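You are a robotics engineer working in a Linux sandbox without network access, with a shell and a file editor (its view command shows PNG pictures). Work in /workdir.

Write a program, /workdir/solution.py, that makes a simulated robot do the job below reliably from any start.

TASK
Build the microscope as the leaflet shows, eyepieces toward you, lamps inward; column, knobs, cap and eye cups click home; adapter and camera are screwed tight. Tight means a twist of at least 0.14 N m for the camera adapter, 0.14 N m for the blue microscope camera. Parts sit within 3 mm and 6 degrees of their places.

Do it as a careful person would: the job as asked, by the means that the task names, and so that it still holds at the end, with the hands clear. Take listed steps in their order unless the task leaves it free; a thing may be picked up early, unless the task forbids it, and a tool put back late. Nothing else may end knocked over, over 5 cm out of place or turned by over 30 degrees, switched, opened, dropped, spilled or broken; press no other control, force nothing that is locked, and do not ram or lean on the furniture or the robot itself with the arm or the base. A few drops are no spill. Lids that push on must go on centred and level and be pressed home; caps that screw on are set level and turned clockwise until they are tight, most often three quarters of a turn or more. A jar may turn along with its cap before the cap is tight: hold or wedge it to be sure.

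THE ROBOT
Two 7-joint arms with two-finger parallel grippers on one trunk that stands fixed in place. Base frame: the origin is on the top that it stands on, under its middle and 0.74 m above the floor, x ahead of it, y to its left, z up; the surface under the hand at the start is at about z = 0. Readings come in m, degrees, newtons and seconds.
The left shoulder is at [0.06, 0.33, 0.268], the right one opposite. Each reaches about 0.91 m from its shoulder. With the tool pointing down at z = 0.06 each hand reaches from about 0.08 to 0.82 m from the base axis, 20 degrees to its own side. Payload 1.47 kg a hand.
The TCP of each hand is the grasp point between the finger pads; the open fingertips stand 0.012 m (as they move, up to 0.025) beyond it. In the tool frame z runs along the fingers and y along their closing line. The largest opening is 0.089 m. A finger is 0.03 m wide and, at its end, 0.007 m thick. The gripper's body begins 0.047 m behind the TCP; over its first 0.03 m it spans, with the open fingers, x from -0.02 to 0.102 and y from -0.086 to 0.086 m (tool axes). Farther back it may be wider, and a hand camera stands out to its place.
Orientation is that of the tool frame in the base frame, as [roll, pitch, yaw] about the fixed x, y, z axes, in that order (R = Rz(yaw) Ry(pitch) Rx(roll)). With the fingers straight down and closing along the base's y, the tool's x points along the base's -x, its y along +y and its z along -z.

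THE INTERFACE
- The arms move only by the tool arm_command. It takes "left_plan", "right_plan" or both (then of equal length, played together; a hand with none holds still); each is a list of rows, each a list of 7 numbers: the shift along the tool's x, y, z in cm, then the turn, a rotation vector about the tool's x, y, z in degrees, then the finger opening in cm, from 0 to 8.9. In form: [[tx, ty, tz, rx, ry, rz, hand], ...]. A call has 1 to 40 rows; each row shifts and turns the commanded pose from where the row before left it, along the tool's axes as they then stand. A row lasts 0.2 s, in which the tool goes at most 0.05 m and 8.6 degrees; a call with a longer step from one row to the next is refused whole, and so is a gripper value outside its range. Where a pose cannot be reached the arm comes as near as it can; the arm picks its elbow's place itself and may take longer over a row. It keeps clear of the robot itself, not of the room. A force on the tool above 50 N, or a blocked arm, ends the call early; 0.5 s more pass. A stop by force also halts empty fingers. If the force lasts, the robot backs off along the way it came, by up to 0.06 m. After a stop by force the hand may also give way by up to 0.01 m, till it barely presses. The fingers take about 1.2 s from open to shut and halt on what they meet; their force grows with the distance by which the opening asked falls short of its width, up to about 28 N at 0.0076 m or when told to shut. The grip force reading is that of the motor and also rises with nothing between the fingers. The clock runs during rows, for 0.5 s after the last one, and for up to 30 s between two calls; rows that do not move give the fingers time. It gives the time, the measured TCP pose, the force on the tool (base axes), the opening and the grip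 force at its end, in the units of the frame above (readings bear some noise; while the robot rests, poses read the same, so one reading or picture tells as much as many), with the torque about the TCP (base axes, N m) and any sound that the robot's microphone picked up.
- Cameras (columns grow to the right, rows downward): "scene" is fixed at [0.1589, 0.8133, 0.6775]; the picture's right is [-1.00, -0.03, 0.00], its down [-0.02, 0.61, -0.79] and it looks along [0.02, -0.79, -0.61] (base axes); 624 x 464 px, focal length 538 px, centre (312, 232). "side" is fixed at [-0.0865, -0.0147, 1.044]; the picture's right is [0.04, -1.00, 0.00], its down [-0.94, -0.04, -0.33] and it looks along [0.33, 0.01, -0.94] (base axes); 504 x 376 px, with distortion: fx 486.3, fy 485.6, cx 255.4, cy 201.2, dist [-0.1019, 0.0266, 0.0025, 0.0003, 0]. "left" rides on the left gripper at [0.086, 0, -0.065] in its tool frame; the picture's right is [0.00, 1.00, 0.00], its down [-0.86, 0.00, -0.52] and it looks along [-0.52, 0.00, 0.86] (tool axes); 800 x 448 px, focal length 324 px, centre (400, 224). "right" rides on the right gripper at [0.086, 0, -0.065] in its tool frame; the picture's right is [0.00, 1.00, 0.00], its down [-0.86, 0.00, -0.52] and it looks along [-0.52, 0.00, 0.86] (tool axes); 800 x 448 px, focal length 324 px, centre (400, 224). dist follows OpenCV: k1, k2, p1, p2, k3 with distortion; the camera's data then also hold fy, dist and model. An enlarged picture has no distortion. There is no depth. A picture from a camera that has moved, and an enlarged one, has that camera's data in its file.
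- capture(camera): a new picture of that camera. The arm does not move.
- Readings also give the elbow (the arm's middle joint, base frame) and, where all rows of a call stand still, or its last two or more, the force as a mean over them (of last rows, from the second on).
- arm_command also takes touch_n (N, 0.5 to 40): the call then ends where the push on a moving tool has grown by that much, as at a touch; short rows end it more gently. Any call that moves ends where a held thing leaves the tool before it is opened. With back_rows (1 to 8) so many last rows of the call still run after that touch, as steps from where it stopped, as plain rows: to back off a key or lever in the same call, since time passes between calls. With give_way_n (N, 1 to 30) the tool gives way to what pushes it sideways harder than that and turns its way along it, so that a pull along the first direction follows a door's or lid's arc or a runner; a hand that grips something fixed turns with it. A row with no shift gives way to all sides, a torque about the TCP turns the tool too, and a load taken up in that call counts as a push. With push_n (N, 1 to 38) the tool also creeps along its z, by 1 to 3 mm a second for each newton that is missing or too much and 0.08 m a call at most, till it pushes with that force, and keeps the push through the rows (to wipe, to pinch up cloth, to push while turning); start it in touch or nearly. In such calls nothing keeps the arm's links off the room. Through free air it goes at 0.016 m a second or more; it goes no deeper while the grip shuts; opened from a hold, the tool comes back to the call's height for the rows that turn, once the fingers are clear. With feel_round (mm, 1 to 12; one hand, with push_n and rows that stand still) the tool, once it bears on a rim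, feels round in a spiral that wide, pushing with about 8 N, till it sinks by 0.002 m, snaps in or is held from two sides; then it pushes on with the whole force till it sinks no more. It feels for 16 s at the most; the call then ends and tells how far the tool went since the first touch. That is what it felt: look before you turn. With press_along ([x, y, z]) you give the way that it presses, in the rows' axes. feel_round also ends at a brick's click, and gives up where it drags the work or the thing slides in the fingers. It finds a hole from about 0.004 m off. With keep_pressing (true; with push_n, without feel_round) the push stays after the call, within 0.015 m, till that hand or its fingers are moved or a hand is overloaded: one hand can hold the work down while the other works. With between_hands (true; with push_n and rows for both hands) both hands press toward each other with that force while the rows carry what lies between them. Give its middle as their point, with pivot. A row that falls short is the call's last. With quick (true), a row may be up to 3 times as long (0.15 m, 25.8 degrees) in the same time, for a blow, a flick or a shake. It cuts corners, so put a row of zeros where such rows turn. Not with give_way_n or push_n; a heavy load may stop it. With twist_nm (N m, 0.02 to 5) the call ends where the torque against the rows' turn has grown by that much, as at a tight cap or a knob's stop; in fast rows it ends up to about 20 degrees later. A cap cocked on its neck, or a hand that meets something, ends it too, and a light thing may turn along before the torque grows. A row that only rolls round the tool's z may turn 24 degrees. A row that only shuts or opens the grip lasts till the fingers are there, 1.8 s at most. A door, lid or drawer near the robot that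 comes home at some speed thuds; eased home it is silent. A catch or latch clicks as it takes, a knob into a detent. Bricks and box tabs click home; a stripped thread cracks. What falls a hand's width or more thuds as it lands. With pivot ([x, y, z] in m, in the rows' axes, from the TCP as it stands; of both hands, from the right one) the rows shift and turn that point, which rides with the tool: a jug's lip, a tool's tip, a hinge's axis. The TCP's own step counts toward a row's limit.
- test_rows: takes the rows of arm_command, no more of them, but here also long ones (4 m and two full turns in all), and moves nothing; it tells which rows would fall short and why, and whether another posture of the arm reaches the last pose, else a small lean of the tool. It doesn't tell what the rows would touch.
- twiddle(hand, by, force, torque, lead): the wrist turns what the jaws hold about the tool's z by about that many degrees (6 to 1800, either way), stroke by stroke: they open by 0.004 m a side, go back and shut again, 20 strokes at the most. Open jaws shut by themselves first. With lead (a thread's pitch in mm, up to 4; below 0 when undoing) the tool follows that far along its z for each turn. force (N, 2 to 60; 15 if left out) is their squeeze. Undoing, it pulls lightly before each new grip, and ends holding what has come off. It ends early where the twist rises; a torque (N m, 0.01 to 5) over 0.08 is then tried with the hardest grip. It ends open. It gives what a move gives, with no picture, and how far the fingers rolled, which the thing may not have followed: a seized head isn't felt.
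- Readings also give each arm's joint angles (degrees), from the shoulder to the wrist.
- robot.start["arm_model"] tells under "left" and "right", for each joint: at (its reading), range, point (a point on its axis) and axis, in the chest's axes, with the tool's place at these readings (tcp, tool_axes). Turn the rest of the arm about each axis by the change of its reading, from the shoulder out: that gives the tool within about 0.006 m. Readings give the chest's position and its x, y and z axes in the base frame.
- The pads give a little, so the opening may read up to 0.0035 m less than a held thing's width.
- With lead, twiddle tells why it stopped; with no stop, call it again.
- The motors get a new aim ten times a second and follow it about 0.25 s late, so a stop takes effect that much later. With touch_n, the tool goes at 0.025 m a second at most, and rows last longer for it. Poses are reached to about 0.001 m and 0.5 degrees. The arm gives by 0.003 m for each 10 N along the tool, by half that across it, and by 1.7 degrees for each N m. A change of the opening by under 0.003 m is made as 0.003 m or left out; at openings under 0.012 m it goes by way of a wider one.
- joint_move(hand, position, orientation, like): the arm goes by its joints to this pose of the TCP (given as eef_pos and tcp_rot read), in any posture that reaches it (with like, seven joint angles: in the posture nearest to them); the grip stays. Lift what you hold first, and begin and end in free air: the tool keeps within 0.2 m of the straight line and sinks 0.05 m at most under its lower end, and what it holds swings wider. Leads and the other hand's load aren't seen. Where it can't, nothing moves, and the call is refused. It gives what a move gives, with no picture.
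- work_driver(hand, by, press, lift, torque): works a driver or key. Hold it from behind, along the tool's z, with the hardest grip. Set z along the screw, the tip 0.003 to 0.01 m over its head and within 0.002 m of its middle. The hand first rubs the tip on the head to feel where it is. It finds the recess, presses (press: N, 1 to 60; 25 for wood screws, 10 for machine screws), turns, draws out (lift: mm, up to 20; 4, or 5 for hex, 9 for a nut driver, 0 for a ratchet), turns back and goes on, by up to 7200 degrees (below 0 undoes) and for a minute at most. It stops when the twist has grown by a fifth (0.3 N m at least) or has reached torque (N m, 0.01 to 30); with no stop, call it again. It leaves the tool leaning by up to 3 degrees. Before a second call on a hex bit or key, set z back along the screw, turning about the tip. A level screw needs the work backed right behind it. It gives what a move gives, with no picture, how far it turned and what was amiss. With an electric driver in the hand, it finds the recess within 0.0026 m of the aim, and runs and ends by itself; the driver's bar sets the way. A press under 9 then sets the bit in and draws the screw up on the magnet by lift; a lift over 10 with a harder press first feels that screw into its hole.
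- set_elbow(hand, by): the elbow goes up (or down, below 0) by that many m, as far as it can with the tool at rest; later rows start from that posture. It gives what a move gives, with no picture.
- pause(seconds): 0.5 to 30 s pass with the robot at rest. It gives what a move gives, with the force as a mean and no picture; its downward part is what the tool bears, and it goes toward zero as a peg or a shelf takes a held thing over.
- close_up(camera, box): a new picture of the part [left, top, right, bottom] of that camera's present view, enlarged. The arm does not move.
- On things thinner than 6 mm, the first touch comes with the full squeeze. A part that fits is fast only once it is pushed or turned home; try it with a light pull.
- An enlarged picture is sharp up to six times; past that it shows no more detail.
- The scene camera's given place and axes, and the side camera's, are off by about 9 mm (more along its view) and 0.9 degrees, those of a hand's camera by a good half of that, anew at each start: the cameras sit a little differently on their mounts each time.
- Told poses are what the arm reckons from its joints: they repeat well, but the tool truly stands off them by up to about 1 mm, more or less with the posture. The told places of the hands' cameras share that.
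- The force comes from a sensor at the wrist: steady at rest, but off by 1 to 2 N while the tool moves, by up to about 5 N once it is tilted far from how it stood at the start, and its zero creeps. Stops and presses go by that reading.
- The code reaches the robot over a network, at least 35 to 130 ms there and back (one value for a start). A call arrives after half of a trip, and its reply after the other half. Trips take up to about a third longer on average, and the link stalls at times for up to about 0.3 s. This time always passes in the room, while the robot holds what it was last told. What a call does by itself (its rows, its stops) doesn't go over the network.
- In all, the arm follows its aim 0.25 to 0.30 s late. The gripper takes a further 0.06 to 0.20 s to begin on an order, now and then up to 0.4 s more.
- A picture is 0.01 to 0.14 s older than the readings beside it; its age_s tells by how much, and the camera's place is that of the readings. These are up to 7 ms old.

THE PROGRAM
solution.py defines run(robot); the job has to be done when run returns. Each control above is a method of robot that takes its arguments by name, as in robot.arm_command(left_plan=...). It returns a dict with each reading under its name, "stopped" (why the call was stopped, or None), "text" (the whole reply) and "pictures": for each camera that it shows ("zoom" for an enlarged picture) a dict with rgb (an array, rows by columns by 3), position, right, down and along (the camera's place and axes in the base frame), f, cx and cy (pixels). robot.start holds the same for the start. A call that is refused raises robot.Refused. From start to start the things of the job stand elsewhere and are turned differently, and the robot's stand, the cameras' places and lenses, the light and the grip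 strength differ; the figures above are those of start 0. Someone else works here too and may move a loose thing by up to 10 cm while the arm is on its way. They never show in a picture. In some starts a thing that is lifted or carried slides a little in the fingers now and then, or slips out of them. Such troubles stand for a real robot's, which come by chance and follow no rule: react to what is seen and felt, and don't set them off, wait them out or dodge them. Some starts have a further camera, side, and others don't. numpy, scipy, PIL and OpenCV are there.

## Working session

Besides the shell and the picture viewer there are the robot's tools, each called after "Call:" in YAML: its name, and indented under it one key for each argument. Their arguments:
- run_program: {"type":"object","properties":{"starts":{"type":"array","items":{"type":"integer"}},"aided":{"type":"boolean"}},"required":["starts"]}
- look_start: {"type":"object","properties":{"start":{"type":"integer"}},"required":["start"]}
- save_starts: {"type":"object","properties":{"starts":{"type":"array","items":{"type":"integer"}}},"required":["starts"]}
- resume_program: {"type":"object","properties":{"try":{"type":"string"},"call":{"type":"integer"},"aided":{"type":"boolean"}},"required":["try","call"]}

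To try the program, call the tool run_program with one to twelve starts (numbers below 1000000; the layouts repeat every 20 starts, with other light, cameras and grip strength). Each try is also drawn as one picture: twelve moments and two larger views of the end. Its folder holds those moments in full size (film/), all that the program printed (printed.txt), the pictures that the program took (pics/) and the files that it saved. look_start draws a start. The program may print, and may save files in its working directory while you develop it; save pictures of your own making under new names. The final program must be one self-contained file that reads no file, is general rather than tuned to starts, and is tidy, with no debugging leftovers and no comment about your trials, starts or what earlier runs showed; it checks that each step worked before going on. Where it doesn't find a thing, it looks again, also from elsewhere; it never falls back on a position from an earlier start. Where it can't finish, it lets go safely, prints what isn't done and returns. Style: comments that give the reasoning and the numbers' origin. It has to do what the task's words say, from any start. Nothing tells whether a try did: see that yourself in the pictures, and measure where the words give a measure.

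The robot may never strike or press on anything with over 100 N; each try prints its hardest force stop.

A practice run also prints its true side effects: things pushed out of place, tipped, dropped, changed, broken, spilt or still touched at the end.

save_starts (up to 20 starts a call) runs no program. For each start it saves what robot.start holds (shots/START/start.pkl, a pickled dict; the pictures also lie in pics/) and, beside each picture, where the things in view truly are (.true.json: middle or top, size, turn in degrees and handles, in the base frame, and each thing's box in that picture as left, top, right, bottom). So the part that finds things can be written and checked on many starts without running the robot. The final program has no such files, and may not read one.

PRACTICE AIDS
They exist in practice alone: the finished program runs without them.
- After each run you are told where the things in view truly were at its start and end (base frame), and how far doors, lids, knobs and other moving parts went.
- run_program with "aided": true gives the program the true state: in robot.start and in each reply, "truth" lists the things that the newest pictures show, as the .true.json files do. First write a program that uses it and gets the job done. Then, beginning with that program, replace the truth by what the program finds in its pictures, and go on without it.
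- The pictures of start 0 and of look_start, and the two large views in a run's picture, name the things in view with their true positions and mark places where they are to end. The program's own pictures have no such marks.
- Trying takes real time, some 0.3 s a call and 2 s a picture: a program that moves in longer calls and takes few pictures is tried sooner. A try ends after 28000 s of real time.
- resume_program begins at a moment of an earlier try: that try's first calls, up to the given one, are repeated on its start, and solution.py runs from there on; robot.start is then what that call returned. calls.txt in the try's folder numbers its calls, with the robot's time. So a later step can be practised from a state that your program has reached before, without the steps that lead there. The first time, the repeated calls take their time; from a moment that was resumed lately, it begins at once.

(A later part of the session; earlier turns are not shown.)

```bash
cd /workdir; cat dev/w.py dev/b.py dev/mk.sh dev/x1.py dev/lg.sh dev/ev.py; ls dev; ls runs
```

```text
# ---- dev wrapper ----
import pickle, time, base64, traceback
np.set_printoptions(suppress=True,linewidth=250,precision=1)
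class D: quiet=False; n=0; step='survey'; job=None; meta={}; f=None
def log(*a):
    if D.f is None: D.f=open('log.txt','w')
    print(D.n,*a,file=D.f,flush=True)
KINDS={k.name:k for k in KIT}
_call=Link.call
def call(self,c,**a):
    try: r=_call(self,c,**a)
    except Failure as e: D.n+=1; log('REFUSED',str(e)[:200]); raise
    D.n+=1
    if c in('capture','close_up'): return r
    ex=[x.replace('hand out of reach, approached as far as the arm can','OOR')[:130] for x in r['text'].split('\n') if x and not x.startswith(('clock','left_','right_','chest','left joints allow','right joints allow','head pan'))]
    ex=['TOUCH' if 'force on the tool changed' in x else x for x in ex]
    ex=[x for x in ex if not x.startswith('hardest press')]
    if c=='joint_move' and (r['stopped'] or np.abs(wrap(np.array(r[a['hand']+'_joint angles'])-a['like'])).max()>4): ex.append('LIKE %s'%np.round(a['like']))
    for h in D.job.hands if ex or not D.quiet else ():
        if a.get('hand')==h.name or h.name+'_plan' in a:
            o={k:v for k,v in a.items() if not k.endswith('_plan') and k not in('hand','position','orientation','like','press_along')}
            log('  ',h.name[0],'swing' if c=='joint_move' else len(a.get(h.name+'_plan',[])),o or '','t%.0f'%r['clock'],'p',h.pose[:3,3],'y%.0f'%heading(h.pose),'F',h.force,'M',r[h.name+'_moment'],'w%.1f'%h.width,'q' if c=='joint_move' or 'push_n' in a else '',h.joints.round().astype(int) if c=='joint_move' or 'push_n' in a else '',ex or '')
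    return r
Link.call=call
_look=Hand.look
def look(self,points=None):
    s=_look(self,points); s.n=D.n; J=D.job
    D.meta[D.n]=dict(step=D.step,hand=self.name,width=self.width,mount=self.mount,held=self.part and (self.part.kind.name,self.hold),things=[(t.kind.name,t.pose) for t in J.things if t.pose is not None],fits=[])
    return s
Hand.look=look
_measure=Bench.measure; _refine=refine
def refine(*a,**k):
    r=_refine(*a,**k); D.mets.append(r[1]); return r
D.mets=[]
def measure(self,thing,shots,frame,spread,*a,**k):
    p=thing.pose; D.mets=[]; ok=_measure(self,thing,shots,frame,spread,*a,**k)
    log('SEE',thing.kind.name,[s.n for s in shots],ok,'met',np.round(D.mets,2).tolist(),'moved',untwist(inv(frame)@thing.pose@inv(p)@frame),'at',untwist(thing.pose))
    for s in shots: D.meta.get(s.n,{'fits':[]})['fits'].append((thing.kind.name,thing.pose))
    return ok
Bench.measure=measure
_ch=Job.check_hold
def check_hold(self,hand,shot):
    p=hand.hold; D.mets=[]; r=_ch(self,hand,shot); log('HOLD',shot.n,np.round(D.mets,2).tolist(),'moved',untwist(hand.hold@inv(p))); D.meta[shot.n]['fits'].append((hand.part.kind.name,shot.tool@hand.hold)); return r
Job.check_hold=check_hold
_si=Job.slide_in
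def slide_in(self,hand,home,*a):
    log('   in  off',(inv(home)@hand.pose@hand.hold)[:3,3])
    try: return _si(self,hand,home,*a)
    finally: log('   out off',(inv(home)@hand.pose@hand.hold)[:3,3])
Job.slide_in=slide_in
_cr=Hand.creep
def creep(self,goal,way,*a):
    e0=self.pose[:3,3]-goal[:3,3]; D.quiet=True; _cr(self,goal,way,*a); D.quiet=False; e=self.pose[:3,3]-goal[:3,3]; log('CREEP',e0-e0@way*way,'->',e-e@way*way,'%.1f'%(e@way),'p',self.pose[:3,3],'F',self.force)
Hand.creep=creep
_mf=Job.misfit
def misfit(self,seat,shots):
    r=_mf(self,seat,shots); log('FIT',r,untwist(inv(self.home(seat))@self.built[seat.name].pose),'head %.1f %.1f'%self.astray() if 'head' in self.built else ''); return r
Job.misfit=misfit
_print=print
def print(*a,**k):
    if 'file' not in k: log('PRINT',*a)
    _print(*a,**k)
_choose=Job.choose
def choose(self,*a):
    t=time.process_time(); r=_choose(self,*a); log('CHOSE',r[1].name,'lean',r[2].lean,'w',r[2].width,'yaw %.0f'%heading(r[0].pose@r[2].tool),'turn',r[3],'%.1fs'%(time.process_time()-t)); return r
Job.choose=choose
_find=Overview.find
def find(self,kind,*a,**k):
    r=_find(self,kind,*a,**k); log('FIND',kind.name,[untwist(p) for p in r],[(round(float(m[0]),2),round(float(m[1]),2)) for m in sorted(self.last,key=lambda m:-m[0]*m[1])[:3]]); return r
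Overview.find=find
_mm=fine_mount
def fine_mount(*a):
    r=_mm(*a); log('MOUNT',untwist(inv(MOUNT)@r[0]).round(2).tolist(),round(r[1],2)); return r
def save(J,tag):
    ix=lambda t:None if t is None else [x is t for x in J.things].index(True)
    hs={id(k.holder):k.name for k in KIT if k.holder}
    S=dict(n=D.n,static=D.static,things=[(t.pose,ix(t.parent)) for t in J.things],holders=[(hs[id(m)],p) for m,p in J.fixtures if id(m) in hs],
           hands=[(h.mount,h.opening,h.offsets[-9:],ix(h.part),h.hold) for h in J.hands],built={k:ix(v) for k,v in J.built.items()},busy=J.hands.index(J.busy),sounds=J.link.sounds,clock=J.link.readings['clock'])
    pickle.dump(S,open(f'state_{tag}.pkl','wb')); pickle.dump(D.meta,open('meta.pkl','wb'))
def restore(robot,S):
    for k,v in S['static'].items():
        if k=='pictures' or k not in robot.start: robot.start[k]=v
    D.static=S['static']; J=D.job=Job(robot); D.n=S['n']; T=lambda i:None if i is None else J.things[i]
    for t,(p,i) in zip(J.things,S['things']): t.pose,t.parent=p,T(i)
    J.fixtures=[b for b in J.fixtures if b is not UNSEEN]+[(LEAFLET,shift(460))]+[(KINDS[n].holder,p) for n,p in S['holders']]
    for h,(m,o,off,i,hold) in zip(J.hands,S['hands']): h.mount,h.opening,h.offsets,h.part,h.hold=m,o,off,T(i),hold
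    for k,i in S['built'].items(): J.things[i].seat=SEATS.get(k)
    J.built={k:T(i) for k,i in S['built'].items()}; J.busy=J.hands[S['busy']]; J.link.sounds=S['sounds']
    log('resumed at clock',S['clock'],robot.start['clock']); return J
def begin(robot):
    if RESUME: return restore(robot,pickle.loads(base64.b64decode(RESUME)))
    D.static={k:v for k,v in robot.start.items() if k not in('pictures','text','truth')}; D.static['pictures']={h:{k:robot.start['pictures'][h][k] for k in('f','cx','cy')} for h in('left','right')}
    J=D.job=Job(robot); J.survey(); return J
def run(robot):
    t0=time.time()
    try:
        J=begin(robot)
        if ORBIT: save(J,0); return orbit(J)
        for i,seat in enumerate(STEPS[:UNTIL]):
            if seat.name in J.built: continue
            D.step=seat.name; save(J,i); log('=====',i,seat.name,'real %.0f'%(time.time()-t0)); J.do(seat)
        save(J,'end'); J.clear_hands(); print('done',J.link.sounds,J.doubts)
    except Exception as e:
        log(traceback.format_exc()); print('FAILED',D.step,repr(e)[:200])
    finally:
        pickle.dump(D.meta,open('meta.pkl','wb'))
def orbit(J):
    for h,c,kinds in((J.hands[0],(300,310),(ARM,COLUMN,SPACER,CAP,CLIP,PLATE)),(J.hands[1],(300,-170),(HEAD,OBJECTIVE,CAMERA,ADAPTER,LAMP,EYEPIECE,CUP,KNOB))):
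        J.park(J.other(h))
        for yaw in(90,30,-30,-90,-150,150):
            eye=np.r_[c+np.array([np.cos(np.radians(yaw)),np.sin(np.radians(yaw))])*(150,190),250]
            for dz in(0,40,80):
                T=shift(*eye)@shift(z=dz)@facing_down(yaw)@shift(-86,0,65); p=h.chain.posture([T])
                if p and p[0]<8 and clearance(apply(T,J.bulk(h)),J.bodies(),25)>=25: break
            else: continue
            try: J.travel(h,T)
            except Failure as e: log(e); continue
            for k in kinds:
                for t in [t for t in J.things if t.kind is k][:2 if k is KNOB else 1]:
                    D.step=k.name; P=apply(t.pose,k.model.skin(10)); q=apply(inv(h.pose@h.mount),P.mean(0))
                    if (np.abs(q[:2]/q[2]*h.focal)<h.half).all(): s=h.look(P); D.meta[s.n]['fits'].append((k.name,t.pose))
"""build the dev solution: b.py [orbit] [until=N] [resume=runs/xxx/state_3.pkl]"""
import sys,glob,base64,pickle,py_compile,os
o=dict(a.split('=') if '=' in a else (a,1) for a in sys.argv[1:])
s=''.join(open(f).read() for f in sorted(glob.glob('/workdir/src/p*.py')))
r=base64.b64encode(open(o['resume'],'rb').read()).decode() if 'resume' in o else None
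if r: S=pickle.load(open(o['resume'],'rb')); print('resume call',S['n'],'clock',S['clock']); print([l for l in open(os.path.dirname(o['resume'])+'/calls.txt') if l.startswith('%d '%S['n'])])
s+=open('/workdir/dev/w.py').read()+f"\nRESUME={r!r}\nORBIT={'orbit' in o}\nUNTIL={o.get('until',99)}\n"
if 'extra' in o: s+=open(o['extra']).read()
open('/workdir/solution.py','w').write(s); py_compile.compile('/workdir/solution.py',doraise=True); os.system('date')
for s in "$@"; do (python3 /workdir/dev/mock.py $s > /tmp/mk$s.txt 2>&1; grep -v "^[0-9]* *[lr] [0-9s]" /tmp/mock$s/log.txt | grep -v " out \| in  off\|CREEP\|FIT None" | cut -c1-200 | awk '/=====/{printf "| %s %s: ",$4,$5; next}/CHOSE/{printf "%s L%s y%s %s ",$3,$5,$9,$12;next}{print}' >> /tmp/mk$s.txt) & done; wait; for s in "$@"; do cat /tmp/mk$s.txt; echo; done

def screw(self, hand, way):
    L=self.other(hand); home=self.home(SEATS['camera'])
    pts=apply(home,25*np.array([*np.eye(3),*-np.eye(3)]))
    log('home',untwist(home),'hold',untwist(hand.hold))
    for off in ((1.5,0),(0,0),(0,1.5)):
        g=shift(*off)@home@turn(z=hand.part.turned)@shift(z=8)@inv(hand.hold)
        hand.move(shift(z=3)@g,stride=2); hand.move(g,stride=1)
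        log('OFF',off,(inv(home)@hand.pose@hand.hold)[:3,3])
        L.look(pts)
        for i in range(14):
            hand.nudge(-way,[0.5]); 
            f=hand.force
            if f[2]>1.5 or norm(f[:2])>2.5: break
        log('END',(inv(home)@hand.pose@hand.hold)[:3,3])
        L.look(pts)
        hand.nudge(way,[1]*6,touch_n=3)
    raise SystemExit
Job.screw=screw
_run=run
def run(robot):
    try: _run(robot)
    except SystemExit: pass
#!/bin/bash
# lg.sh run [from-step-regex] [to-step-regex] : compact log
sed -n "/===== ${2:-0} /,/===== ${3:-999} /p" /workdir/runs/$1/log.txt | grep -v "File \|Traceback\|^    [a-z^~]" | sed "s/\[ */[/g; s/  */ /g; s/ \]/]/g; s/'//g" | cut -c1-${W:-230}
"""ev.py run... : the notable events of runs"""
import sys,re,glob
import numpy as np
for run in sys.argv[1:]:
  for d in sorted(glob.glob(f'/workdir/runs/{run}*')):
    print('##',d[14:]); out=[]; step=''; last=None; n_in=None
    for l in open(d+'/log.txt'):
        l=re.sub(r'\[ +','[',re.sub(' +',' ',l.strip())).replace("'",'').replace(' ]',']'); n=l.split(' ')[0]; e=None
        if '=====' in l: step=l.split(' ')[2]; continue
        if ' PRINT ' in l: e=l.split(' PRINT ')[1]
        elif ' in off ' in l: n_in=int(n),l.split('off ')[1]
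        elif ' out off ' in l and int(n)-n_in[0]>1: e=f'search {int(n)-n_in[0]} calls {n_in[1]}->{l.split("off ")[1]}'
        elif ' HOLD ' in l:
            v=np.array(re.findall(r'moved \[(.*)\]',l)[0].split(),float); m=eval(re.findall(r'HOLD \d+ (\[.*?\])',l)[0])
            if np.abs(v).max()>1.2 or max(m)<.7: e=f'hold {m[0]}/{max(m)} {v}'
        elif 'REFUSED' in l: e='refused'
        elif re.search(r'heard: [^\]]*(pop|thud|crack)|stopped|OOR|leant',l) and 'torque grew' not in l or 'pop' in l: e=l.split(' ')[1]+' '+re.findall(r'\[([^\[]*)\]?$',l)[0][:90]
        if e and e!=last: out.append(f'{step}@{n}: {e}')
        last=e or last
    print('\n'.join(out))
a.txt
b.py
b.sh
b.txt
d1.py
d2.py
d3.py
d4.py
dims.py
e1.py
ev.py
k10.py
k11.py
k12.py
k13.py
k14.py
k15.py
k16.py
k17.py
k2.py
k3.py
k4.py
k5.py
k6.py
k7.py
k8.py
k9.py
kin.py
lg.sh
lib0.py
m1.py
m2.py
m3.py
m4.py
m5.py
m6.py
m7.py
m8.py
meas.py
mk.sh
mock.py
mont.py
off.py
t.py
t1.py
t2.py
t3.py
t4.py
t5.py
t6.py
t7.py
t8.py
v.py
w.py
x0.py
x1.py
x2.py
x3.py
x4.py
x5.py
x6.py
002_start1
003_start0
004_start0
005_start0
006_start0
007_start0
008_start0
009_start0
010_start0
011_start0
012_start0
013_start0
014_start0
014_start14
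014_start17
014_start3
014_start6
014_start9
015_start0
015_start1
015_start14
015_start18
015_start3
015_start8
016_start0
016_start11
016_start16
016_start5
017_start0
018_start0
018_start1
018_start2
018_start3
019_start0
019_start1
019_start2
019_start3
020_start0
021_start0
022_start0
023_start0
024_start0
025_start0
026_start0
027_start0
028_start0
029_start0
030_start1
030_start3
030_start4
030_start7
```

```bash
cd /workdir; cat dev/mock.py; cat dev/v.py dev/off.py; python3 dev/ev.py 030
```

```text
"""kinematic mock: runs the job's motion logic with perfect vision"""
import sys,os,pickle
os.makedirs('/tmp/mock'+sys.argv[1],exist_ok=True); os.chdir('/tmp/mock'+sys.argv[1])
exec(open('/workdir/solution.py').read())
st=int(sys.argv[1]); start=pickle.load(open(f'/workdir/shots/{st}/start.pkl','rb'))
import json
class R:
    class Refused(Exception): pass
    def __init__(s):
        s.start=start; s.r={k:v for k,v in start.items() if k!='pictures'}; s.T={}
    def H(s,n): return [h for h in D.job.hands if h.name==n][0]
    def set(s,n,T,q):
        s.r[n+'_eef_pos']=(T[:3,3]/1000).tolist(); s.r[n+'_tcp_rot']=Rotation.from_matrix(T[:3,:3]).as_euler('xyz',degrees=True).tolist(); s.r[n+'_joint angles']=q.tolist()
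    def out(s,dt,**k): s.r['clock']+=dt; return {**s.r,'stopped':None,'text':'','heard':None,**k}
    def joint_move(s,hand,position,orientation,like):
        T=shift(*(1000*np.array(position))); T[:3,:3]=Rotation.from_euler('xyz',orientation,degrees=True).as_matrix(); s.set(hand,T,np.array(like)); return s.out(3.5)
    def arm_command(s,**a):
        k={}; n=0
        for h in D.job.hands:
            rows=a.get(h.name+'_plan')
            if not rows: continue
            T=h.pose; q=h.joints; n=len(rows); seat=[x for x in STEPS if x.name==D.step]
            for r in rows:
                assert norm(r[:3])<=5 and (norm(r[3:6])<=8.6 or (norm(r[:5])==0 and abs(r[5])<=24)),r
                T2=T@twist(np.r_[np.array(r[:3])*10,r[3:6]])
                if h.part and seat and a.get('touch_n'):
                    Hm=D.job.home(seat[0]); p=(inv(Hm)@T2@h.hold)[:3,3]
                    if norm(p)<6 and p@seat[0].kind.way<-.3: k['stopped']='touch'; k['heard']='snap' if seat[0].finish==CLICKS and D.job.unclicked()==0 else None; break
                T=T2; q2=h.chain.solve(T,q)
                if q2 is None: log('MOCK unreachable',q); 
                else: q=q2
            if a.get('twist_nm'): s.tw=getattr(s,'tw',0)+1; k['stopped']='twist' if s.tw%2==0 else None
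            s.set(h.name,T,q); w=rows[-1][6]*10
            if w in(0,33) and getattr(s,'gw',0): w=s.gw
            s.r[h.name+'_gripper_width']=w/1000
        return s.out(1+.2*n,**k)
rob=R()
class FS:
    n=0
    def __init__(s,h): s.tool=h.pose
Hand.look=lambda h,points=None: FS(h)
Bench.measure=lambda *a,**k: True
Job.check_hold=lambda *a: 1
Job.screw=lambda *a: 0
_c2=Job.choose
def ch(self,*a):
    r=_c2(self,*a); rob.gw=r[2].width; return r
Job.choose=ch
_pk=Job.press_knobs
def pk(self): rob.gw=0; self.link.sounds+=['snap']*2; _pk(self)
Job.press_knobs=pk
def survey(J):
    J.sweep(SWEEP); J.base.pose=shift(260,90,24); J.fixtures.append((LEAFLET,shift(460)))
    global fine_mount
    fine_mount=lambda *a:(MOUNT,1)
    for h in J.hands[::-1]: J.calibrate(h)
    J.fixtures=[b for b in J.fixtures if b is not UNSEEN]
    P={0:[(403.7,314,0),(391,-178,0),(381,-56,0),(199,269,0),(370,402,0),(338,-263,0),(272,239,0),(348,223,7),(315,-82,0),(209,-272,0),(266,-288,0)],
       1:[(403.7,314,0),(391,-178,0),(381,-49,0),(211,249,0),(370,402,0),(362,-266,71),(283,239,15),(364,222,-2),(313,-47,0),(217,-287,0),(297,-283,0)],
       2:[(403.7,314,0),(391,-178,0),(387,-62,0),(221,289,0),(370,402,0),(334,-291,-2),(268,243,-3),(351,241,14),(316,-74,0),(198,-292,0),(269,-292,0)],
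       3:[(403.7,314,0),(391,-178,0),(391,-73,0),(204,264,0),(370,402,0),(337,-274,17),(309,235,167),(376,232,169),(314,-83,0),(199,-293,0),(261,-280,0)],
       8:[(403.7,314,0),(391,-178,0),(388,-77,0),(211,249,0),(370,402,0),(389,-281,-3),(297,225,5),(374,245,22),(320,-74,0),(201,-278,0),(291,-287,0)]}[st]
    P=P[:9]+[(272,-148,90),(272,-214,90),(198,-148,0),(198,-214,0)]+P[9:]+[(190,-78,90),(256,-61,-90),(215,335,0),(215,390,0)]
    for t,p in zip(J.things[1:],P): t.pose=shift(p[0],p[1],t.kind.stand)@turn(z=p[2])
    J.fixtures+=[(t.kind.holder,t.pose) for t in J.things if t.kind.holder]
Job.survey=survey
run(rob); print(rob.r['clock'],D.n)
"""v.py run n1 n2 ... : overlay of the fits on these shots"""
exec(open('/workdir/dev/off.py').read())
a=sys.argv[1:]; ims=[]; raw='raw' in a; crop='crop' in a
for x in a:
    if x in('raw','crop'): continue
    if not x.isdigit(): run=x; continue
    for s in shots_of(run,lambda n,m:n==int(x)):
        fits=dict(s.m['fits']); im=overlay(s,[] if raw else [(KINDS[k].model,p) for k,p in fits.items()],[(KINDS[k].model,p) for k,p in s.m['things'] if not(k in fits and norm(p[:3,3]-fits[k][:3,3])<15)]); ims.append(im[:,130:670] if crop else im)
sheet(ims,cols=3 if crop else 2)
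"""offline: load saved shots"""
import pickle,time,json,glob,os,sys
for f in('p1_frames','p2_shapes','p3_kit','p4_arm','p5_vision','p6_search'): exec(open(f'/workdir/src/{f}.py').read())
np.set_printoptions(suppress=True,linewidth=200,precision=2)
CAL={'left':np.array([-0.592, -1.092, 8.14, 0.417, -0.067, 0.08]),'right':np.array([4.872, -4.027, 5.565, 0.172, -0.309, -0.26])}
class FH:
    def __init__(s,n,w,m): s.name,s.width,s.mount,s.part,s.focal,s.half=n,w,m,None,324,np.array([400,224])
def load(f,hand=None,width=88.9):
    d=json.load(open(f+'.json')); d['rgb']=cv2.imread(f+'.png')[...,::-1]; n=d.get('hand',hand)
    s=Shot(d,FH(n,d.get('width',width),np.array(d['mount']) if 'mount' in d else MOUNT@twist(CAL[n]))); s.rgb=d['rgb']; s.name=os.path.basename(f); s.d=d; return s
def overlay(shot,items,others=(),g=.6):
    im=(255*(shot.rgb/255.)**g).astype('u1').copy()
    for k,(m,p) in enumerate(items):
        q=inv(shot.camera)@p; P,_=shot.outline(m,q,[*others,*[x for x in items if x[1] is not p and x[0].solids]])
        for u in shot.pixels(apply(q,P)): cv2.circle(im,tuple(np.round(u*16).astype(int)),18,[(255,40,0),(0,255,0),(255,0,255),(255,255,0)][k%4],-1,cv2.LINE_AA,4)
    cv2.putText(im,shot.name,(4,14),0,.5,(255,255,0)); return im
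def sheet(ims,out='/workdir/pics/a.png',cols=2,sc=1):
    ims=[cv2.resize(i,None,fx=sc,fy=sc,interpolation=cv2.INTER_AREA) for i in ims]; H=max(i.shape[0] for i in ims); W=max(i.shape[1] for i in ims)
    ims=[np.pad(i,((0,H-i.shape[0]),(0,W-i.shape[1]),(0,0))) for i in ims]
    while len(ims)%cols: ims.append(ims[0]*0)
    cv2.imwrite(out,np.vstack([np.hstack(ims[i:i+cols]) for i in range(0,len(ims),cols)])[...,::-1])

KINDS={k.name:k for k in KIT}
def shots_of(run,want=lambda n,m:True):
    M=pickle.load(open(f'/workdir/runs/{run}/meta.pkl','rb')); o=[]
    FS=sorted([f for f in glob.glob(f'/workdir/runs/{run}/pics/*.json') if '/000_' not in f and 'true' not in f],key=lambda f:int(os.path.basename(f).split('_')[0]))[-len(M):]
    assert len(FS)==len(M),(len(FS),len(M))
    for (n,m),f in zip(M.items(),FS):
        if not want(n,m): continue
        f=f[:-5]; d=json.load(open(f+'.json')); d['rgb']=cv2.imread(f+'.png')[...,::-1]; h=FH(m['hand'],m['width'],m['mount'])
        if m['held']: h.part=type('T',(),dict(kind=KINDS[m['held'][0]])); h.hold=m['held'][1]
        s=Shot(d,h); s.rgb=d['rgb']; s.name='%s %d %s'%(run[:3]+run[9:],n,m['step']); s.m=m; s.n=n; s.bodies=lambda but,m=m:[(KINDS[k].model,p) for k,p in m['things'] if not(k==but[0] and norm(p[:3,3]-but[1][:3,3])<15)]; o.append(s)
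    return o
## 030_start1
2@116: search 5 calls [-0.4 0.4 11.5]->[-1.5 -0.1 -0.]
2@121: The left clip: it is turned by 13 degrees.
4@192: search 2 calls [-0.3 -0.3 154.2]->[-0. 0.4 -0.4]
5@217: search 2 calls [0.2 0.4 112.]->[0.9 0.7 -0.]
5@222: The focus arm: it sits 3.6 mm and 2 degrees off.
5@246: search 2 calls [0.1 0.1 111.9]->[1.1 -0.3 -0.4]
6@265: hold 0.62/0.95 [-0.   0.   1.9 -0.  -2.9 -0. ]
11@411: r stopped in row 4 (right hand): the held thing left the tool; the commanded pose is now the
11@411: The objective: it slipped out of the fingers.
11@453: The objective: not to be seen: objective lens.
log(=====,i,seat.name,real@663: FAILED objective Failure("the objective couldnt be fitted in 7 tries")
## 030_start3
3@143: search 5 calls [-0.4 1.8 28.]->[-0.9 0.6 2.1]
4@169: search 2 calls [0. 0. 154.8]->[0. 0.1 -0.6]
5@194: search 2 calls [0.8 -0.5 111.8]->[0.9 0.1 -1.1]
6@215: hold 0.74/0.96 [ 0.6  0.1  1.6 -0.  -3.4 -0.1]
7@239: hold 0.62/0.95 [-1.8 -0.   1.4  0.  -1.8  0. ]
9@351: r 0.0006, -0.0015, -0.0161], stopped in row 3 (right hand): it sank and bears again, or is h
9@351: search 26 calls [0.7 0.3 20.2]->[-0.6 0.1 -0.1]
11@402: r heard: pop, TOUCH]
12@419: hold 0.68/0.68 [-0.1  0.  -0.1  0.  -0.1  0. ]
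17@617: r stopped in row 4 (right hand): the held thing left the tool; the commanded pose is now the
17@617: The left eye cup: it slipped out of the fingers.
17@664: The left eye cup: not to be seen: eye cup.
log(=====,i,seat.name,real@894: FAILED left eye cup Failure("the left eye cup couldnt be fitted in 7 tries")
## 030_start4
0@49: The stage plate: it isnt where it was seen.
4@177: search 3 calls [0.4 -0.1 154.1]->[-0.1 0.8 0.1]
5@227: search 27 calls [-0.1 -0.1 111.7]->[-0.1 1.4 94.]
5@227: The focus arm: it sticks 94 mm short of home.
5@234: hold 0.45/0.91 [ 0.9  0.   0.1  0.  -2.5 -0.1]
5@247: search 7 calls [-0. 0.1 112.5]->[-0.1 1.1 88.1]
5@247: The focus arm: it sticks 88 mm short of home.
5@277: search 2 calls [-0.7 0.6 111.2]->[1.1 0.8 -0.8]
6@295: hold 0.57/0.96 [-1.6  0.   1.3 -0.  -2.3 -0. ]
7@330: search 5 calls [11.3 0.1 -0.1]->[0.2 0.2 0.5]
9@409: search 5 calls [0.4 1. 19.7]->[-0.6 0.1 -0.6]
11@459: r heard: pop, TOUCH]
12@488: search 6 calls [0. -0.4 24.3]->[-2.8 -0. -2.7]
12@493: The head: it sits 6.1 mm and 1 degrees off.
12@531: l heard: pop]
15@694: l heard: pop, TOUCH]
15@699: The left eyepiece: it isnt to be seen in its place.
15@699: The left eyepiece: theres no room to take it or to set it in.
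log(=====,i,seat.name,real@699: FAILED left eyepiece Failure("the left eyepiece couldnt be fitted in 7 tries")
## 030_start7
4@162: search 2 calls [-0.6 -0.2 154.5]->[-0.1 0.3 -0.4]
5@187: search 2 calls [-0.2 -0.2 111.4]->[1.9 -0.2 -0.4]
5@192: The focus arm: it sits 2.6 mm and 1 degrees off.
5@216: search 2 calls [0.2 -0.1 112.9]->[1.4 -0.9 -0.1]
6@236: hold 0.69/0.97 [-1.8  0.1  1.9 -0.  -2.4 -0. ]
7@260: hold 0.64/0.96 [-1.1 -0.   1.3  0.  -2.3 -0. ]
13@435: l heard: pop]
14@583: l heard: snap, stops so far: 1, the hardest at 50 N, stopped in row 19 (left hand): the forc
14@590: l heard: pop, stops so far: 1, the hardest at 50 N]
15@657: r heard: pop, stops so far: 1, the hardest at 50 N]
17@732: r stops so far: 1, the hardest at 50 N, stopped in row 1 (right hand): the held thing left t
18@807: l heard: pop, snap, stops so far: 1, the hardest at 50 N, TOUCH]
18@809: l stops so far: 1, the hardest at 50 N, stopped in row 3 (left hand): the held thing left th
18@809: The right eye cup: the left hand fell 26 mm short.
18@818: The right eye cup: the left hand fell 16 mm short.
18@842: r heard: pop, stops so far: 1, the hardest at 50 N]
18@867: done [snap, snap, snap, snap, pop, snap, pop, snap, pop, snap, pop, snap, pop, snap, snap, pop, snap, snap, pop] []
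```

View /workdir/start0/pics/000_scene.png

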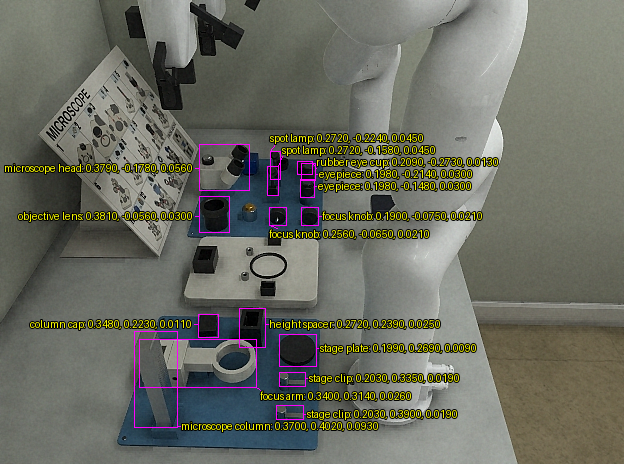

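```bash
cd /workdir; ls runs/030_start7 runs/030_start7/film; W=190 bash dev/lg.sh 030_start7 11 15 | grep -v "swing" | head -150
```

```text
runs/030_start7:
calls.txt
film
film.png
log.txt
meta.pkl
pics
printed.txt
solution.py
state_0.pkl
state_1.pkl
state_10.pkl
state_11.pkl
state_12.pkl
state_13.pkl
state_14.pkl
state_15.pkl
state_16.pkl
state_17.pkl
state_18.pkl
state_2.pkl
state_3.pkl
state_4.pkl
state_5.pkl
state_6.pkl
state_7.pkl
state_8.pkl
state_9.pkl
state_end.pkl

runs/030_start7/film:
00_0s.png
01_58s.png
02_144s.png
03_203s.png
04_310s.png
05_428s.png
06_656s.png
07_905s.png
08_1115s.png
09_1305s.png
10_1609s.png
11_1796s.png
372 ===== 11 objective real 1327
372 CHOSE right lean 0 w 58 yaw 30 turn 0 0.5s
373 r 1 t690 p [253.5 27.9 169.6] y-90 F [1. -0.2 0.1] M [0.0, 0.11, -0.01] w72.5 
376 SEE objective lens [376] True met [0.97] moved [-1.2 -0.4 0.4 0. -0. -0.] at [388.7 -58.4 4.4 0. -0. 0.1]
377 r 16 {touch_n: 6} t699 p [388.6 -58.5 66.8] y30 F [0.6 -0.3 -0.2] M [0.01, 0.04, 0.0] w72.5 
378 SEE objective lens [378] True met [0.98] moved [0.1 -0.3 -0. 0. 0. 0.] at [388.8 -58.7 4.4 0. -0. 0.1]
378 SEE objective lens [376, 378] True met [0.97] moved [0. 0.3 0.1 -0. -0. -0.] at [388.8 -58.5 4.5 0. -0. 0.1]
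379 r 1 t702 p [388.5 -58.4 66.8] y30 F [0.5 0.1 0.3] M [0.02, 0.04, -0.01] w58.1 
380 r 4 {touch_n: 25} t703 p [388. -58. 74.8] y30 F [0.3 -0.2 -1.1] M [0.0, 0.0, -0.01] w58.1 
381 r 7 t706 p [387.8 -57.9 194.7] y30 F [0.8 -0.3 -0.9] M [0.01, 0.07, -0.01] w58.1 
383 SEE focus arm [383] True met [0.88] moved [-1.9 -1.1 1.1 0. 0.7 -0.] at [373.8 88.1 95.1 -0.3 -1.8 -0.5]
384 r 3 t709 p [255.6 90.4 281.1] y30 F [0.7 -0.2 -0.7] M [0.0, 0.07, 0.0] w58.1 
385 r 17 {touch_n: 6} t714 p [255.8 90.2 213.4] y29 F [0.4 -0.3 -0.3] M [0.01, 0.02, -0.01] w58.1 
386 SEE focus arm [383, 386] True met [0.86] moved [-0. 0. 0.3 0.1 0.4 -0.] at [373.4 88.2 94.6 -0.3 -1.3 -0.5]
386 HOLD 386 [0.93] moved [-0.4 0. -0.2 0. -0. 0.]
387 r 5 {touch_n: 5} t716 p [257.1 89.4 206.9] y30 F [0.6 -0.2 -0.7] M [0.0, 0.04, -0.01] w58.1 
392 CREEP [-0.8 -0.5 -0.] -> [-0.7 -0. -0.] -0.6 p [257.4 89.8 197.4] F [0.8 -0.2 -1.]
392 in off [-1. -0.1 41.4]
393 r 29 {touch_n: 8} t729 p [258.1 89.6 155.] y30 F [2.7 -1.7 2.9] M [0.0, 0.02, -0.02] w58.1 [TOUCH]
393 out off [-1.2 0.2 -1.]
394 r 1 t731 p [258.1 89.6 155.] y30 F [0.4 -0.2 0.1] M [-0.01, 0.01, -0.01] w70.3 
395 r 5 t733 p [254.8 90.3 223.3] y30 F [0.3 -0.4 0.] M [0.03, 0.01, -0.01] w70.3 
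396 SEE focus arm [396] True met [0.83, 0.51, 0.41, 0.13, 0.45] moved [-0.2 0.5 -0.5 0.3 0.1 0.] at [373.2 88.9 94. 0. -1.3 -0.5]
396 SEE objective lens [396] True met [0.97] moved [0.2 0.4 0.5 -0. 0.4 0.] at [259.5 89.8 93.4 -0. -0.8 -0.5]
396 FIT None [-0.7 -0. -0.1 -0. 0.5 -0.] 
396 ===== 12 head real 1400
396 CHOSE right lean 0 w 56 yaw -0 turn 0 0.2s
397 r 1 t734 p [254.8 90.3 223.3] y30 F [0.4 0. -0.2] M [-0.02, 0.01, -0.02] w70.3 
399 r 4 t739 p [407.5 -179.5 136.3] y0 F [0.6 -0.3 0.3] M [0.02, 0.05, -0.01] w70.3 
400 SEE microscope head [400] True met [0.77, 0.47, 0.77, 0.48, 0.41, 0.33, 0.46, 0.17, 0.13, 0.16, 0.11] moved [-1.3 0.6 0.1 0.1 0.1 0.] at [388.4 -178.1 6.1 0.1 0.1 -0.]
401 r 18 {touch_n: 6} t744 p [405.6 -178.6 66.] y-0 F [0.9 -0.3 0.2] M [0.02, 0.09, 0.0] w70.3 
402 SEE microscope head [402] True met [0.86] moved [0. -0.6 -0.2 0. -0.4 0.1] at [388.4 -178.7 5.8 0.1 -0.4 0.]
402 SEE microscope head [400, 402] True met [0.71, 0.41, 0.67, 0.48, 0.44, 0.6, 0.63, 0.19, 0.15, 0.13, 0.14] moved [0.2 0.4 0.3 0.1 0.1 -0.4] at [388.6 -178.3 6.2 0.2 -0.2 -0.4]
403 r 1 t748 p [405.4 -177.6 66.1] y-0 F [1.3 -0.5 0.5] M [-0.11, 0.1, 0.02] w55.9 
404 r 9 {touch_n: 25} t751 p [405. -178.1 93.5] y-0 F [0.5 -0.1 -5.] M [-0.01, -0.07, 0.0] w55.9 
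405 r 5 t753 p [405.4 -178. 173.6] y-0 F [0.3 -0.2 -5.1] M [-0.01, -0.09, -0.01] w55.9 
407 SEE objective lens [407] True met [0.99] moved [0.2 0.2 0.2 -0. -0.1 -0.] at [259.8 90. 93.6 -0. -0.8 -0.5]
408 r 3 t756 p [275.4 88.8 291.] y-1 F [0.5 -0.3 -5.3] M [0.01, -0.05, -0.01] w55.9 
409 r 17 {touch_n: 6} t760 p [275.2 89.9 223.7] y-1 F [0.1 -0.2 -5.1] M [0.0, -0.12, -0.01] w55.9 
410 SEE objective lens [407, 410] True met [0.98] moved [0.1 0. 0.4 0. -0.7 0.] at [260.5 90.1 94.1 0. -1.5 -0.5]
410 HOLD 410 [0.83, 0.82, 0.51, 0.37, 0.37, 0.56, 0.67, 0.4, 0.32, 0.52, 0.41, 0.38, 0.3] moved [-0.4 -0.2 0. -0.1 -0.1 -0.]
411 r 5 {touch_n: 5} t762 p [274.5 89.4 217.2] y-1 F [0.2 -0.1 -4.7] M [-0.01, -0.1, -0.01] w55.9 
416 CREEP [-0.1 -0.3 -0.] -> [0.2 0.2 0.] 0.5 p [275.1 89.9 208.9] F [0.1 -0.3 -4.6]
416 in off [0.3 0.2 24.5]
417 r 24 {touch_n: 8} t774 p [275.5 89.9 183.6] y-0 F [0.4 -0.5 -3.6] M [0.03, -0.05, 0.01] w55.9 [TOUCH]
417 out off [-0.4 0.2 -0.7]
418 r 1 t775 p [275.5 89.9 183.6] y-0 F [0.3 -0.2 0.4] M [0.01, 0.0, 0.0] w67.7 
419 r 5 t777 p [273.9 90. 253.4] y-0 F [0.2 0.1 0.1] M [-0.04, 0.0, 0.0] w67.7 
420 SEE objective lens [420] True met [] moved [0. 0. -0. 0. -0. -0.] at [260.5 90.1 94.1 0. -1.5 -0.5]
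420 SEE microscope head [420] True met [0.62, 0.27, 0.33, 0.49, 0.31, 0.2, 0.27, 0.18, 0.15, 0.12, 0.11] moved [-0.1 0.2 -0.2 -0.1 0.6 0.3] at [259.3 90.5 123.1 -0. -0.6 -0.1]
420 FIT None [-0.4 0.5 -0.9 -0.1 0.9 0.4] head 0.1 0.4
421 SEE microscope head [421] True met [0.74, 0.41, 0.31, 0.48, 0.39, 0.24, 0.28, 0.16, 0.14, 0.11, 0.14] moved [-0.2 0.2 -0.2 0.1 0. -0.1] at [259. 90.7 122.9 0.1 -0.6 -0.2]
421 ===== 13 camera adapter real 1479
421 CHOSE right lean 0 w 30 yaw -180 turn 30 0.7s
422 r 1 t782 p [273.8 90. 253.1] y-0 F [0.2 0.1 0.2] M [-0.04, -0.01, -0.01] w43.7 
425 SEE camera adapter [425] True met [0.91] moved [0.1 -0.1 -0. -0. 0. 0.] at [314.1 -74. 4. 0. 0. 0.1]
426 r 17 {touch_n: 6} t792 p [314.7 -73.3 32.5] y-180 F [0. 0. 0.6] M [-0.03, -0.03, 0.0] w43.7 
427 SEE camera adapter [427] True met [0.9] moved [0.2 0.1 0.5 0. -0. -0.] at [314.3 -74. 4.5 0. 0. 0.1]
427 SEE camera adapter [425, 427] True met [0.92] moved [-0.6 -0.1 0.4 0. 0. 0.] at [313.7 -74. 5. 0. 0. 0.1]
428 r 3 t794 p [312.7 -74.1 34.8] y-180 F [0.4 0. 0.3] M [-0.03, 0.03, 0.0] w43.7 
429 r 1 t795 p [312.7 -74.1 34.7] y-180 F [0.5 0.2 0.1] M [-0.06, 0.05, 0.0] w29.5 
430 r 4 {touch_n: 25} t796 p [312.8 -74.2 42.2] y-180 F [0.1 0.1 -0.1] M [-0.05, -0.02, 0.0] w29.5 
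431 l 1 t798 p [299.4 619.7 349.] y50 F [-0.2 0.2 0.5] M [-0.04, -0.03, 0.01] w0.0 
433 SEE microscope head [433] True met [0.65, 0.56, 0.48, 0.61, 0.71, 0.46, 0.55, 0.25, 0.36, 0.2, 0.12] moved [1. -2.7 0.3 -0. 0. 0.5] at [260. 88. 123.2 0. -0.6 0.3]
434 l 11 {touch_n: 3} t804 p [223.3 170.8 199.7] y73 F [-5.2 0.8 1.9] M [0.21, -0.24, 0.82] w0.0 
435 l 13 {touch_n: 5} t807 p [219.5 162. 199.3] y72 F [-5.3 0.4 1.8] M [0.19, -0.24, 0.81] w0.0 [heard: pop]
436 r 4 t809 p [313. -74.3 82.4] y-180 F [0.4 0.3 -0.3] M [-0.07, 0.05, 0.0] w29.5 
439 SEE microscope head [439] True met [0.43, 0.23, 0.76, 0.33, 0.24, 0.26, 0.16, 0.24, 0.11, 0.24, 0.18] moved [-7.2 1.3 -0.1 0.2 0.2 -0.5] at [252.5 89.9 123.2 0.3 -0.4 -0.2]
440 r 3 t816 p [271.3 89.3 328.] y-150 F [0.2 0. -0.2] M [-0.03, -0.01, 0.0] w29.3 
441 r 16 {touch_n: 6} t820 p [272.7 88. 261.7] y-150 F [0.2 0.2 -0.2] M [-0.06, 0.0, 0.01] w29.3 
442 SEE microscope head [439, 442] True met [0.73, 0.54, 0.36, 0.3, 0.37, 0.27, 0.26, 0.2, 0.2, 0.12, 0.15] moved [0.8 0.5 -1.9 -0.3 -1.1 -0.2] at [255.1 90. 120.9 -0. -1.5 -0.4]
442 HOLD 442 [0.95] moved [-0.3 -0. 0.3 0. -0.1 0.]
443 r 6 {touch_n: 5} t824 p [273.2 89.3 252.9] y-150 F [0.4 0. -0.4] M [-0.05, 0.03, 0.0] w29.3 
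448 CREEP [0.9 0.1 0.] -> [0. -0. 0.] -0.1 p [272.6 89.2 243.6] F [0.7 0. 0.]
449 r 1 t832 p [272.6 89.2 243.6] y-150 F [0.5 0.1 0.5] M [-0.05, 0.03, 0.01] w33.1 
450 r 6 t833 p [272.5 89.5 240.1] y-150 F [0.3 0. 0.4] M [-0.02, 0.02, 0.01] w33.1 
451 r 1 t835 p [272.6 89.5 240.2] y-150 F [0.8 -0.7 0.4] M [0.03, 0.04, 0.0] w29.3 
452 r 40 {push_n: 1.5, give_way_n: 1.5, twist_nm: 0.08} t845 p [272.6 89.7 239.3] y50 F [1.3 0.3 1.8] M [0.15, 0.01, 0.03] w29.3 q [53 -1 11 116 -3 64 16] 
453 r 30 {push_n: 1.5, give_way_n: 1.5, twist_nm: 0.08} t852 p [273. 89.3 239.3] y-70 F [0.7 -0.4 0.8] M [0.09, 0.0, 0.02] w29.3 q [51 -1 13 116 -3 64 135] 
454 r 14 {touch_n: 2} t854 p [273.1 89.3 239.7] y-70 F [0.8 -0.6 0.2] M [0.07, -0.01, 0.02] w29.3 [TOUCH]
455 r 1 t855 p [273.3 89.5 239.8] y-71 F [0.5 0. 0.3] M [-0.04, 0.04, 0.01] w46.3 
456 r 12 t858 p [272.4 89.3 240.] y-160 F [0.3 -0.4 0.2] M [0.04, 0.03, 0.02] w46.3 
457 r 3 t859 p [273.4 89.6 238.9] y-160 F [0.4 0.2 -0.1] M [-0.06, 0.03, 0.0] w46.3 
458 r 1 t861 p [273.5 89.5 239.] y-160 F [0.2 0.3 0.2] M [-0.1, 0.0, 0.0] w29.3 
459 r 40 {push_n: 1.5, give_way_n: 1.5, twist_nm: 0.08} t873 p [273.2 89.6 238.5] y40 F [0.1 -0.4 2.6] M [-0.05, 0.08, 0.02] w29.3 q [45 -1 19 116 -2 64 25] 
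460 r 27 {push_n: 1.5, give_way_n: 1.5, twist_nm: 0.08} t879 p [272.9 89.6 238.1] y-68 F [-0.1 -0.4 2.6] M [0.01, 0.07, 0.02] w29.3 q [43 -1 21 117 -2 63 133] 
461 r 1 t880 p [273.1 89.8 237.] y-68 F [0.7 0. -0.2] M [-0.03, 0.08, 0.0] w46.3 
462 r 12 t883 p [273.4 89.6 236.7] y-158 F [0.6 0.2 0.] M [-0.05, 0.06, 0.0] w46.3 
463 r 3 t884 p [273.3 89. 239.] y-159 F [0.3 0.1 0.3] M [-0.03, 0.02, 0.01] w46.3 
464 r 1 t886 p [273.3 89. 239.] y-159 F [0.4 0. 0.1] M [-0.04, 0.03, 0.0] w29.3 
465 r 40 {push_n: 1.5, give_way_n: 1.5, twist_nm: 0.08} t898 p [272.9 88.6 238.5] y41 F [0.6 0.6 0.9] M [-0.2, -0.02, 0.01] w29.3 q [41 -1 23 117 -2 63 24] 
466 r 27 {push_n: 1.5, give_way_n: 1.5, twist_nm: 0.08} t904 p [273.1 88.7 238.] y-67 F [0.3 -0.6 2.6] M [-0.06, 0.06, 0.04] w29.3 q [39 -1 25 117 -2 63 131] 
467 r 1 t905 p [273. 88.9 237.] y-67 F [0.7 0. -0.2] M [-0.03, 0.07, 0.0] w46.3 
468 r 12 t908 p [272.9 89.2 236.8] y-156 F [0.6 0.1 0.2] M [-0.04, 0.06, -0.01] w46.3 
469 r 3 t909 p [273.4 88.4 238.1] y-157 F [0.6 0.4 0.3] M [-0.09, 0.05, 0.0] w46.3 
470 r 1 t911 p [273.5 88.5 238.1] y-157 F [0.9 0.6 0.4] M [-0.08, 0.04, -0.02] w29.5 
471 r 40 {push_n: 1.5, give_way_n: 1.5, twist_nm: 0.08} t923 p [273.2 88.7 237.5] y43 F [0.4 -0.3 2.5] M [-0.03, 0.04, 0.03] w29.5 q [37 -1 27 117 -3 63 22] 
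472 r 28 {push_n: 1.5, give_way_n: 1.5, twist_nm: 0.08} t928 p [273.1 88.9 237.3] y-42 F [0.6 1.4 0.8] M [0.03, 0.11, -0.07] w29.5 q [36 -1 28 116 -2 64 107] [stopped in row 23 (right hand):
473 r 2 t930 p [273.3 88.6 237.3] y-44 F [1. 0.7 0.5] M [-0.11, 0.07, 0.06] w29.5 
474 r 2 t931 p [273.2 88.5 237.3] y-46 F [0.7 -0.3 0.4] M [-0.06, 0.06, 0.14] w29.5 
475 r 2 t932 p [273.1 88.3 237.2] y-47 F [0.2 -0.3 0.5] M [-0.05, -0.02, 0.16] w29.5 
476 r 2 t933 p [272.9 88.2 237.2] y-50 F [0.7 -0.1 -0.1] M [-0.07, 0.06, 0.16] w29.5 
477 r 2 t934 p [272.9 88.1 237.2] y-51 F [0.5 -0.5 0.4] M [-0.04, 0.04, 0.18] w29.5 
478 r 2 t935 p [272.9 87.9 237.2] y-53 F [0.4 -0.7 -0.1] M [-0.04, 0.01, 0.2] w29.5 
479 r 2 t936 p [272.8 87.9 237.2] y-55 F [0.8 -1.3 0.5] M [0.02, 0.05, 0.22] w29.5 
480 r 1 t937 p [272.6 88.6 237.2] y-56 F [0.2 0.1 0.] M [-0.04, -0.01, 0.0] w41.3 
481 r 5 t938 p [269.8 88.3 307.] y-56 F [0.7 0.1 0.2] M [-0.03, 0.08, 0.0] w41.3 
482 l 4 t940 p [231.5 209.2 208.5] y71 F [-5.2 0.5 1.6] M [0.18, -0.23, 0.8] w0.0 
483 SEE microscope head [483] True met [0.69, 0.45, 0.32, 0.48, 0.69, 0.18, 0.27, 0.08, 0.13, 0.13, 0.12] moved [-0. -1.7 -0.1 -0.2 -0.8 -2.] at [256.3 88.6 120.6 -0.2 -2.3 -2.4]
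483 SEE camera adapter [483] True met [0.94] moved [-0.2 -1.7 -1.3 0.4 -0.6 0.] at [274.5 88.1 204.4 -0. -3.1 -0.4]
483 FIT None [-0.3 -0. -1.2 0.3 -0.8 2.] head -2.1 -1.5
483 CHOSE left lean 0 w 0 yaw 60 turn 0 1.6s
485 l 1 t947 p [231.5 209.2 208.5] y71 F [-5.1 0.6 1.4] M [0.16, -0.23, 0.77] w0.0 
487 SEE column cap [487] True met [0.64, 0.31, 1.0] moved [-4.9 0.8 -0.4 1. 0.2 -0.4] at [368.1 90. 195.2 1.7 -0. -0.4]
488 l 15 {touch_n: 6} t953 p [367.7 89.6 242.2] y60 F [-0.2 0.1 0.1] M [-0.02, -0.04, 0.01] w0.0 
489 l 17 {touch_n: 3} t956 p [368.3 88.5 233.4] y60 F [-0.3 -0.3 0.9] M [0.07, -0.01, 0.0] w0.0 [TOUCH]
490 l 25 {touch_n: 28} t960 p [371.8 87.5 232.2] y60 F [-1.6 0.8 2.3] M [-0.03, -0.02, 0.0] w0.0 [heard: snap, TOUCH]
491 l 5 t962 p [373.2 87.6 301.5] y60 F [0. 0.2 -0.2] M [-0.02, -0.01, 0.02] w0.0 
492 SEE microscope head [492] True met [0.65, 0.6, 0.25, 0.61, 0.24, 0.16, 0.24, 0.13, 0.12, 0.14, 0.09] moved [3.3 2. 0.2 0.3 0.7 -0.4] at [259.7 90.5 120.9 0.1 -1.6 -2.7]
493 l 1 t964 p [373.2 87.6 301.2] y60 F [-0.1 0.2 -0.2] M [-0.02, -0.02, 0.01] w0.0 
495 SEE microscope head [495] True met [0.63, 0.58, 0.44, 0.67, 0.68, 0.43, 0.46, 0.19, 0.31, 0.19, 0.18] moved [1.3 1.4 0.9 0. 0.9 1.5] at [261. 91.8 121.8 0.1 -0.7 -1.2]
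496 l 10 {touch_n: 3} t970 p [225.1 173.8 200.1] y71 F [-5.5 0.8 1.3] M [0.14, -0.22, 0.83] w0.0 
497 l 16 {touch_n: 5} t974 p [219.9 161. 197.5] y71 F [-5.6 0.9 1.4] M [0.14, -0.25, 0.85] w0.0 [heard: pop]
498 l 4 t975 p [230.4 210.9 206.1] y69 F [-5.6 0.6 1.6] M [0.19, -0.24, 0.84] w0.0 
499 SEE microscope head [499] False met [0.17, 0.14, 0.2, 0.2, 0.17, 0.2, 0.18, 0.27, 0.13, 0.37, 0.16] moved [-0. 0. 0. 0. -0. 0.] at [261. 91.8 121.8 0.1 -0.7 -1.2]
500 l 1 t977 p [230.4 210.8 206.2] y69 F [-5.7 0.5 1.5] M [0.17, -0.25, 0.86] w0.0 
502 SEE microscope head [502] False met [0.19, 0.18, 0.23, 0.16, 0.17, 0.15, 0.15, 0.18, 0.16, 0.33, 0.17] moved [-0. 0. 0. 0. -0. 0.] at [261. 91.8 121.8 0.1 -0.7 -1.2]
503 l 10 {touch_n: 3} t982 p [270.9 155.2 162.5] y73 F [-5.6 0.5 1.3] M [0.15, -0.23, 0.85] w0.0 
504 l 15 {touch_n: 5} t985 p [268.6 148.1 161.4] y72 F [-6.4 2.4 1.9] M [0.1, -0.22, 0.79] w0.0 [TOUCH]
505 l 4 t986 p [280.8 192.9 169.5] y70 F [-5.5 0.6 1.2] M [0.12, -0.23, 0.84] w0.0 
506 SEE microscope head [506] False met [0.22, 0.24, 0.25, 0.22, 0.24, 0.14, 0.22, 0.18, 0.19, 0.36, 0.19] moved [-0. 0. 0. 0. -0. 0.] at [261. 91.8 121.8 0.1 -0.7 -1.2]
507 l 1 t988 p [280.9 193. 169.6] y70 F [-5.6 0.7 1.3] M [0.14, -0.23, 0.85] w0.0 
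509 SEE microscope head [509] False met [0.18, 0.21, 0.22, 0.21, 0.21, 0.14, 0.22, 0.19, 0.21, 0.39, 0.19] moved [-0. 0. 0. 0. -0. 0.] at [261. 91.8 121.8 0.1 -0.7 -1.2]
510 l 11 {touch_n: 3} t993 p [270.4 154.4 162.] y72 F [-5.5 0.6 1.1] M [0.14, -0.22, 0.84] w0.0 
511 l 14 {touch_n: 5} t996 p [268.3 147.4 160.3] y72 F [-6.3 2.6 1.7] M [0.13, -0.23, 0.8] w0.0 [TOUCH]
512 l 4 t997 p [281.1 193.2 170.7] y71 F [-5.3 0.7 1.5] M [0.17, -0.23, 0.81] w0.0 
513 SEE microscope head [513] False met [0.21, 0.21, 0.24, 0.23, 0.24, 0.18, 0.21, 0.16, 0.2, 0.35, 0.2] moved [-0. 0. 0. 0. -0. 0.] at [261. 91.8 121.8 0.1 -0.7 -1.2]
514 l 1 t999 p [281.1 193.1 170.6] y71 F [-5.3 0.8 1.2] M [0.13, -0.22, 0.81] w0.0 
516 SEE microscope head [516] True met [0.2, 0.21, 0.22, 0.22, 0.24, 0.17, 0.18, 0.17, 0.17, 0.43, 0.19] moved [-3.1 -1. -3.2 0.2 -0.3 27.1] at [258. 90.8 118.6 0.2 -1. 25.8]
517 l 11 {touch_n: 3} t1004 p [266.4 153.1 159.4] y72 F [-5.4 0.4 1.1] M [0.12, -0.22, 0.82] w0.0 
518 l 13 {touch_n: 5} t1007 p [265.6 144.9 157.7] y71 F [-5.7 4.1 2.4] M [0.04, -0.24, 0.79] w0.0 
519 l 4 t1009 p [280.1 190.9 170.] y71 F [-5.5 0.5 1.] M [0.1, -0.22, 0.83] w0.0 
519 ===== 14 camera real 2152
519 CHOSE right lean 0 w 42 yaw -98 turn 0 0.3s
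521 r 1 t1012 p [429.3 -360. 400.1] y-0 F [0.2 0.2 0.2] M [-0.05, 0.01, 0.0] w56.4 
523 SEE microscope camera [523] True met [0.84, 0.47, 0.63, 0.65, 0.68] moved [0.3 1.3 -0.2 0. -0. 0.] at [356. -286.6 3.8 0. -0. 82.]
524 r 18 {touch_n: 6} t1020 p [356.1 -287.2 41.5] y-98 F [0. -0.1 0.2] M [0.0, -0.03, 0.0] w56.4 
525 SEE microscope camera [525] True met [0.83, 0.79, 0.54, 0.82, 0.83] moved [-0.1 -0. 0.2 -0. 0. 0.1] at [355.9 -286.6 4. 0. -0. 82.1]
525 SEE microscope camera [523, 525] True met [0.84, 0.66, 0.69, 0.69, 0.6] moved [0. -0.1 0. 0. 0. -0.1] at [356. -286.7 4. 0. -0. 82.]
526 r 1 t1023 p [356.1 -287.2 41.7] y-98 F [0.4 0. 0.4] M [-0.04, 0.02, -0.01] w42.0 
```

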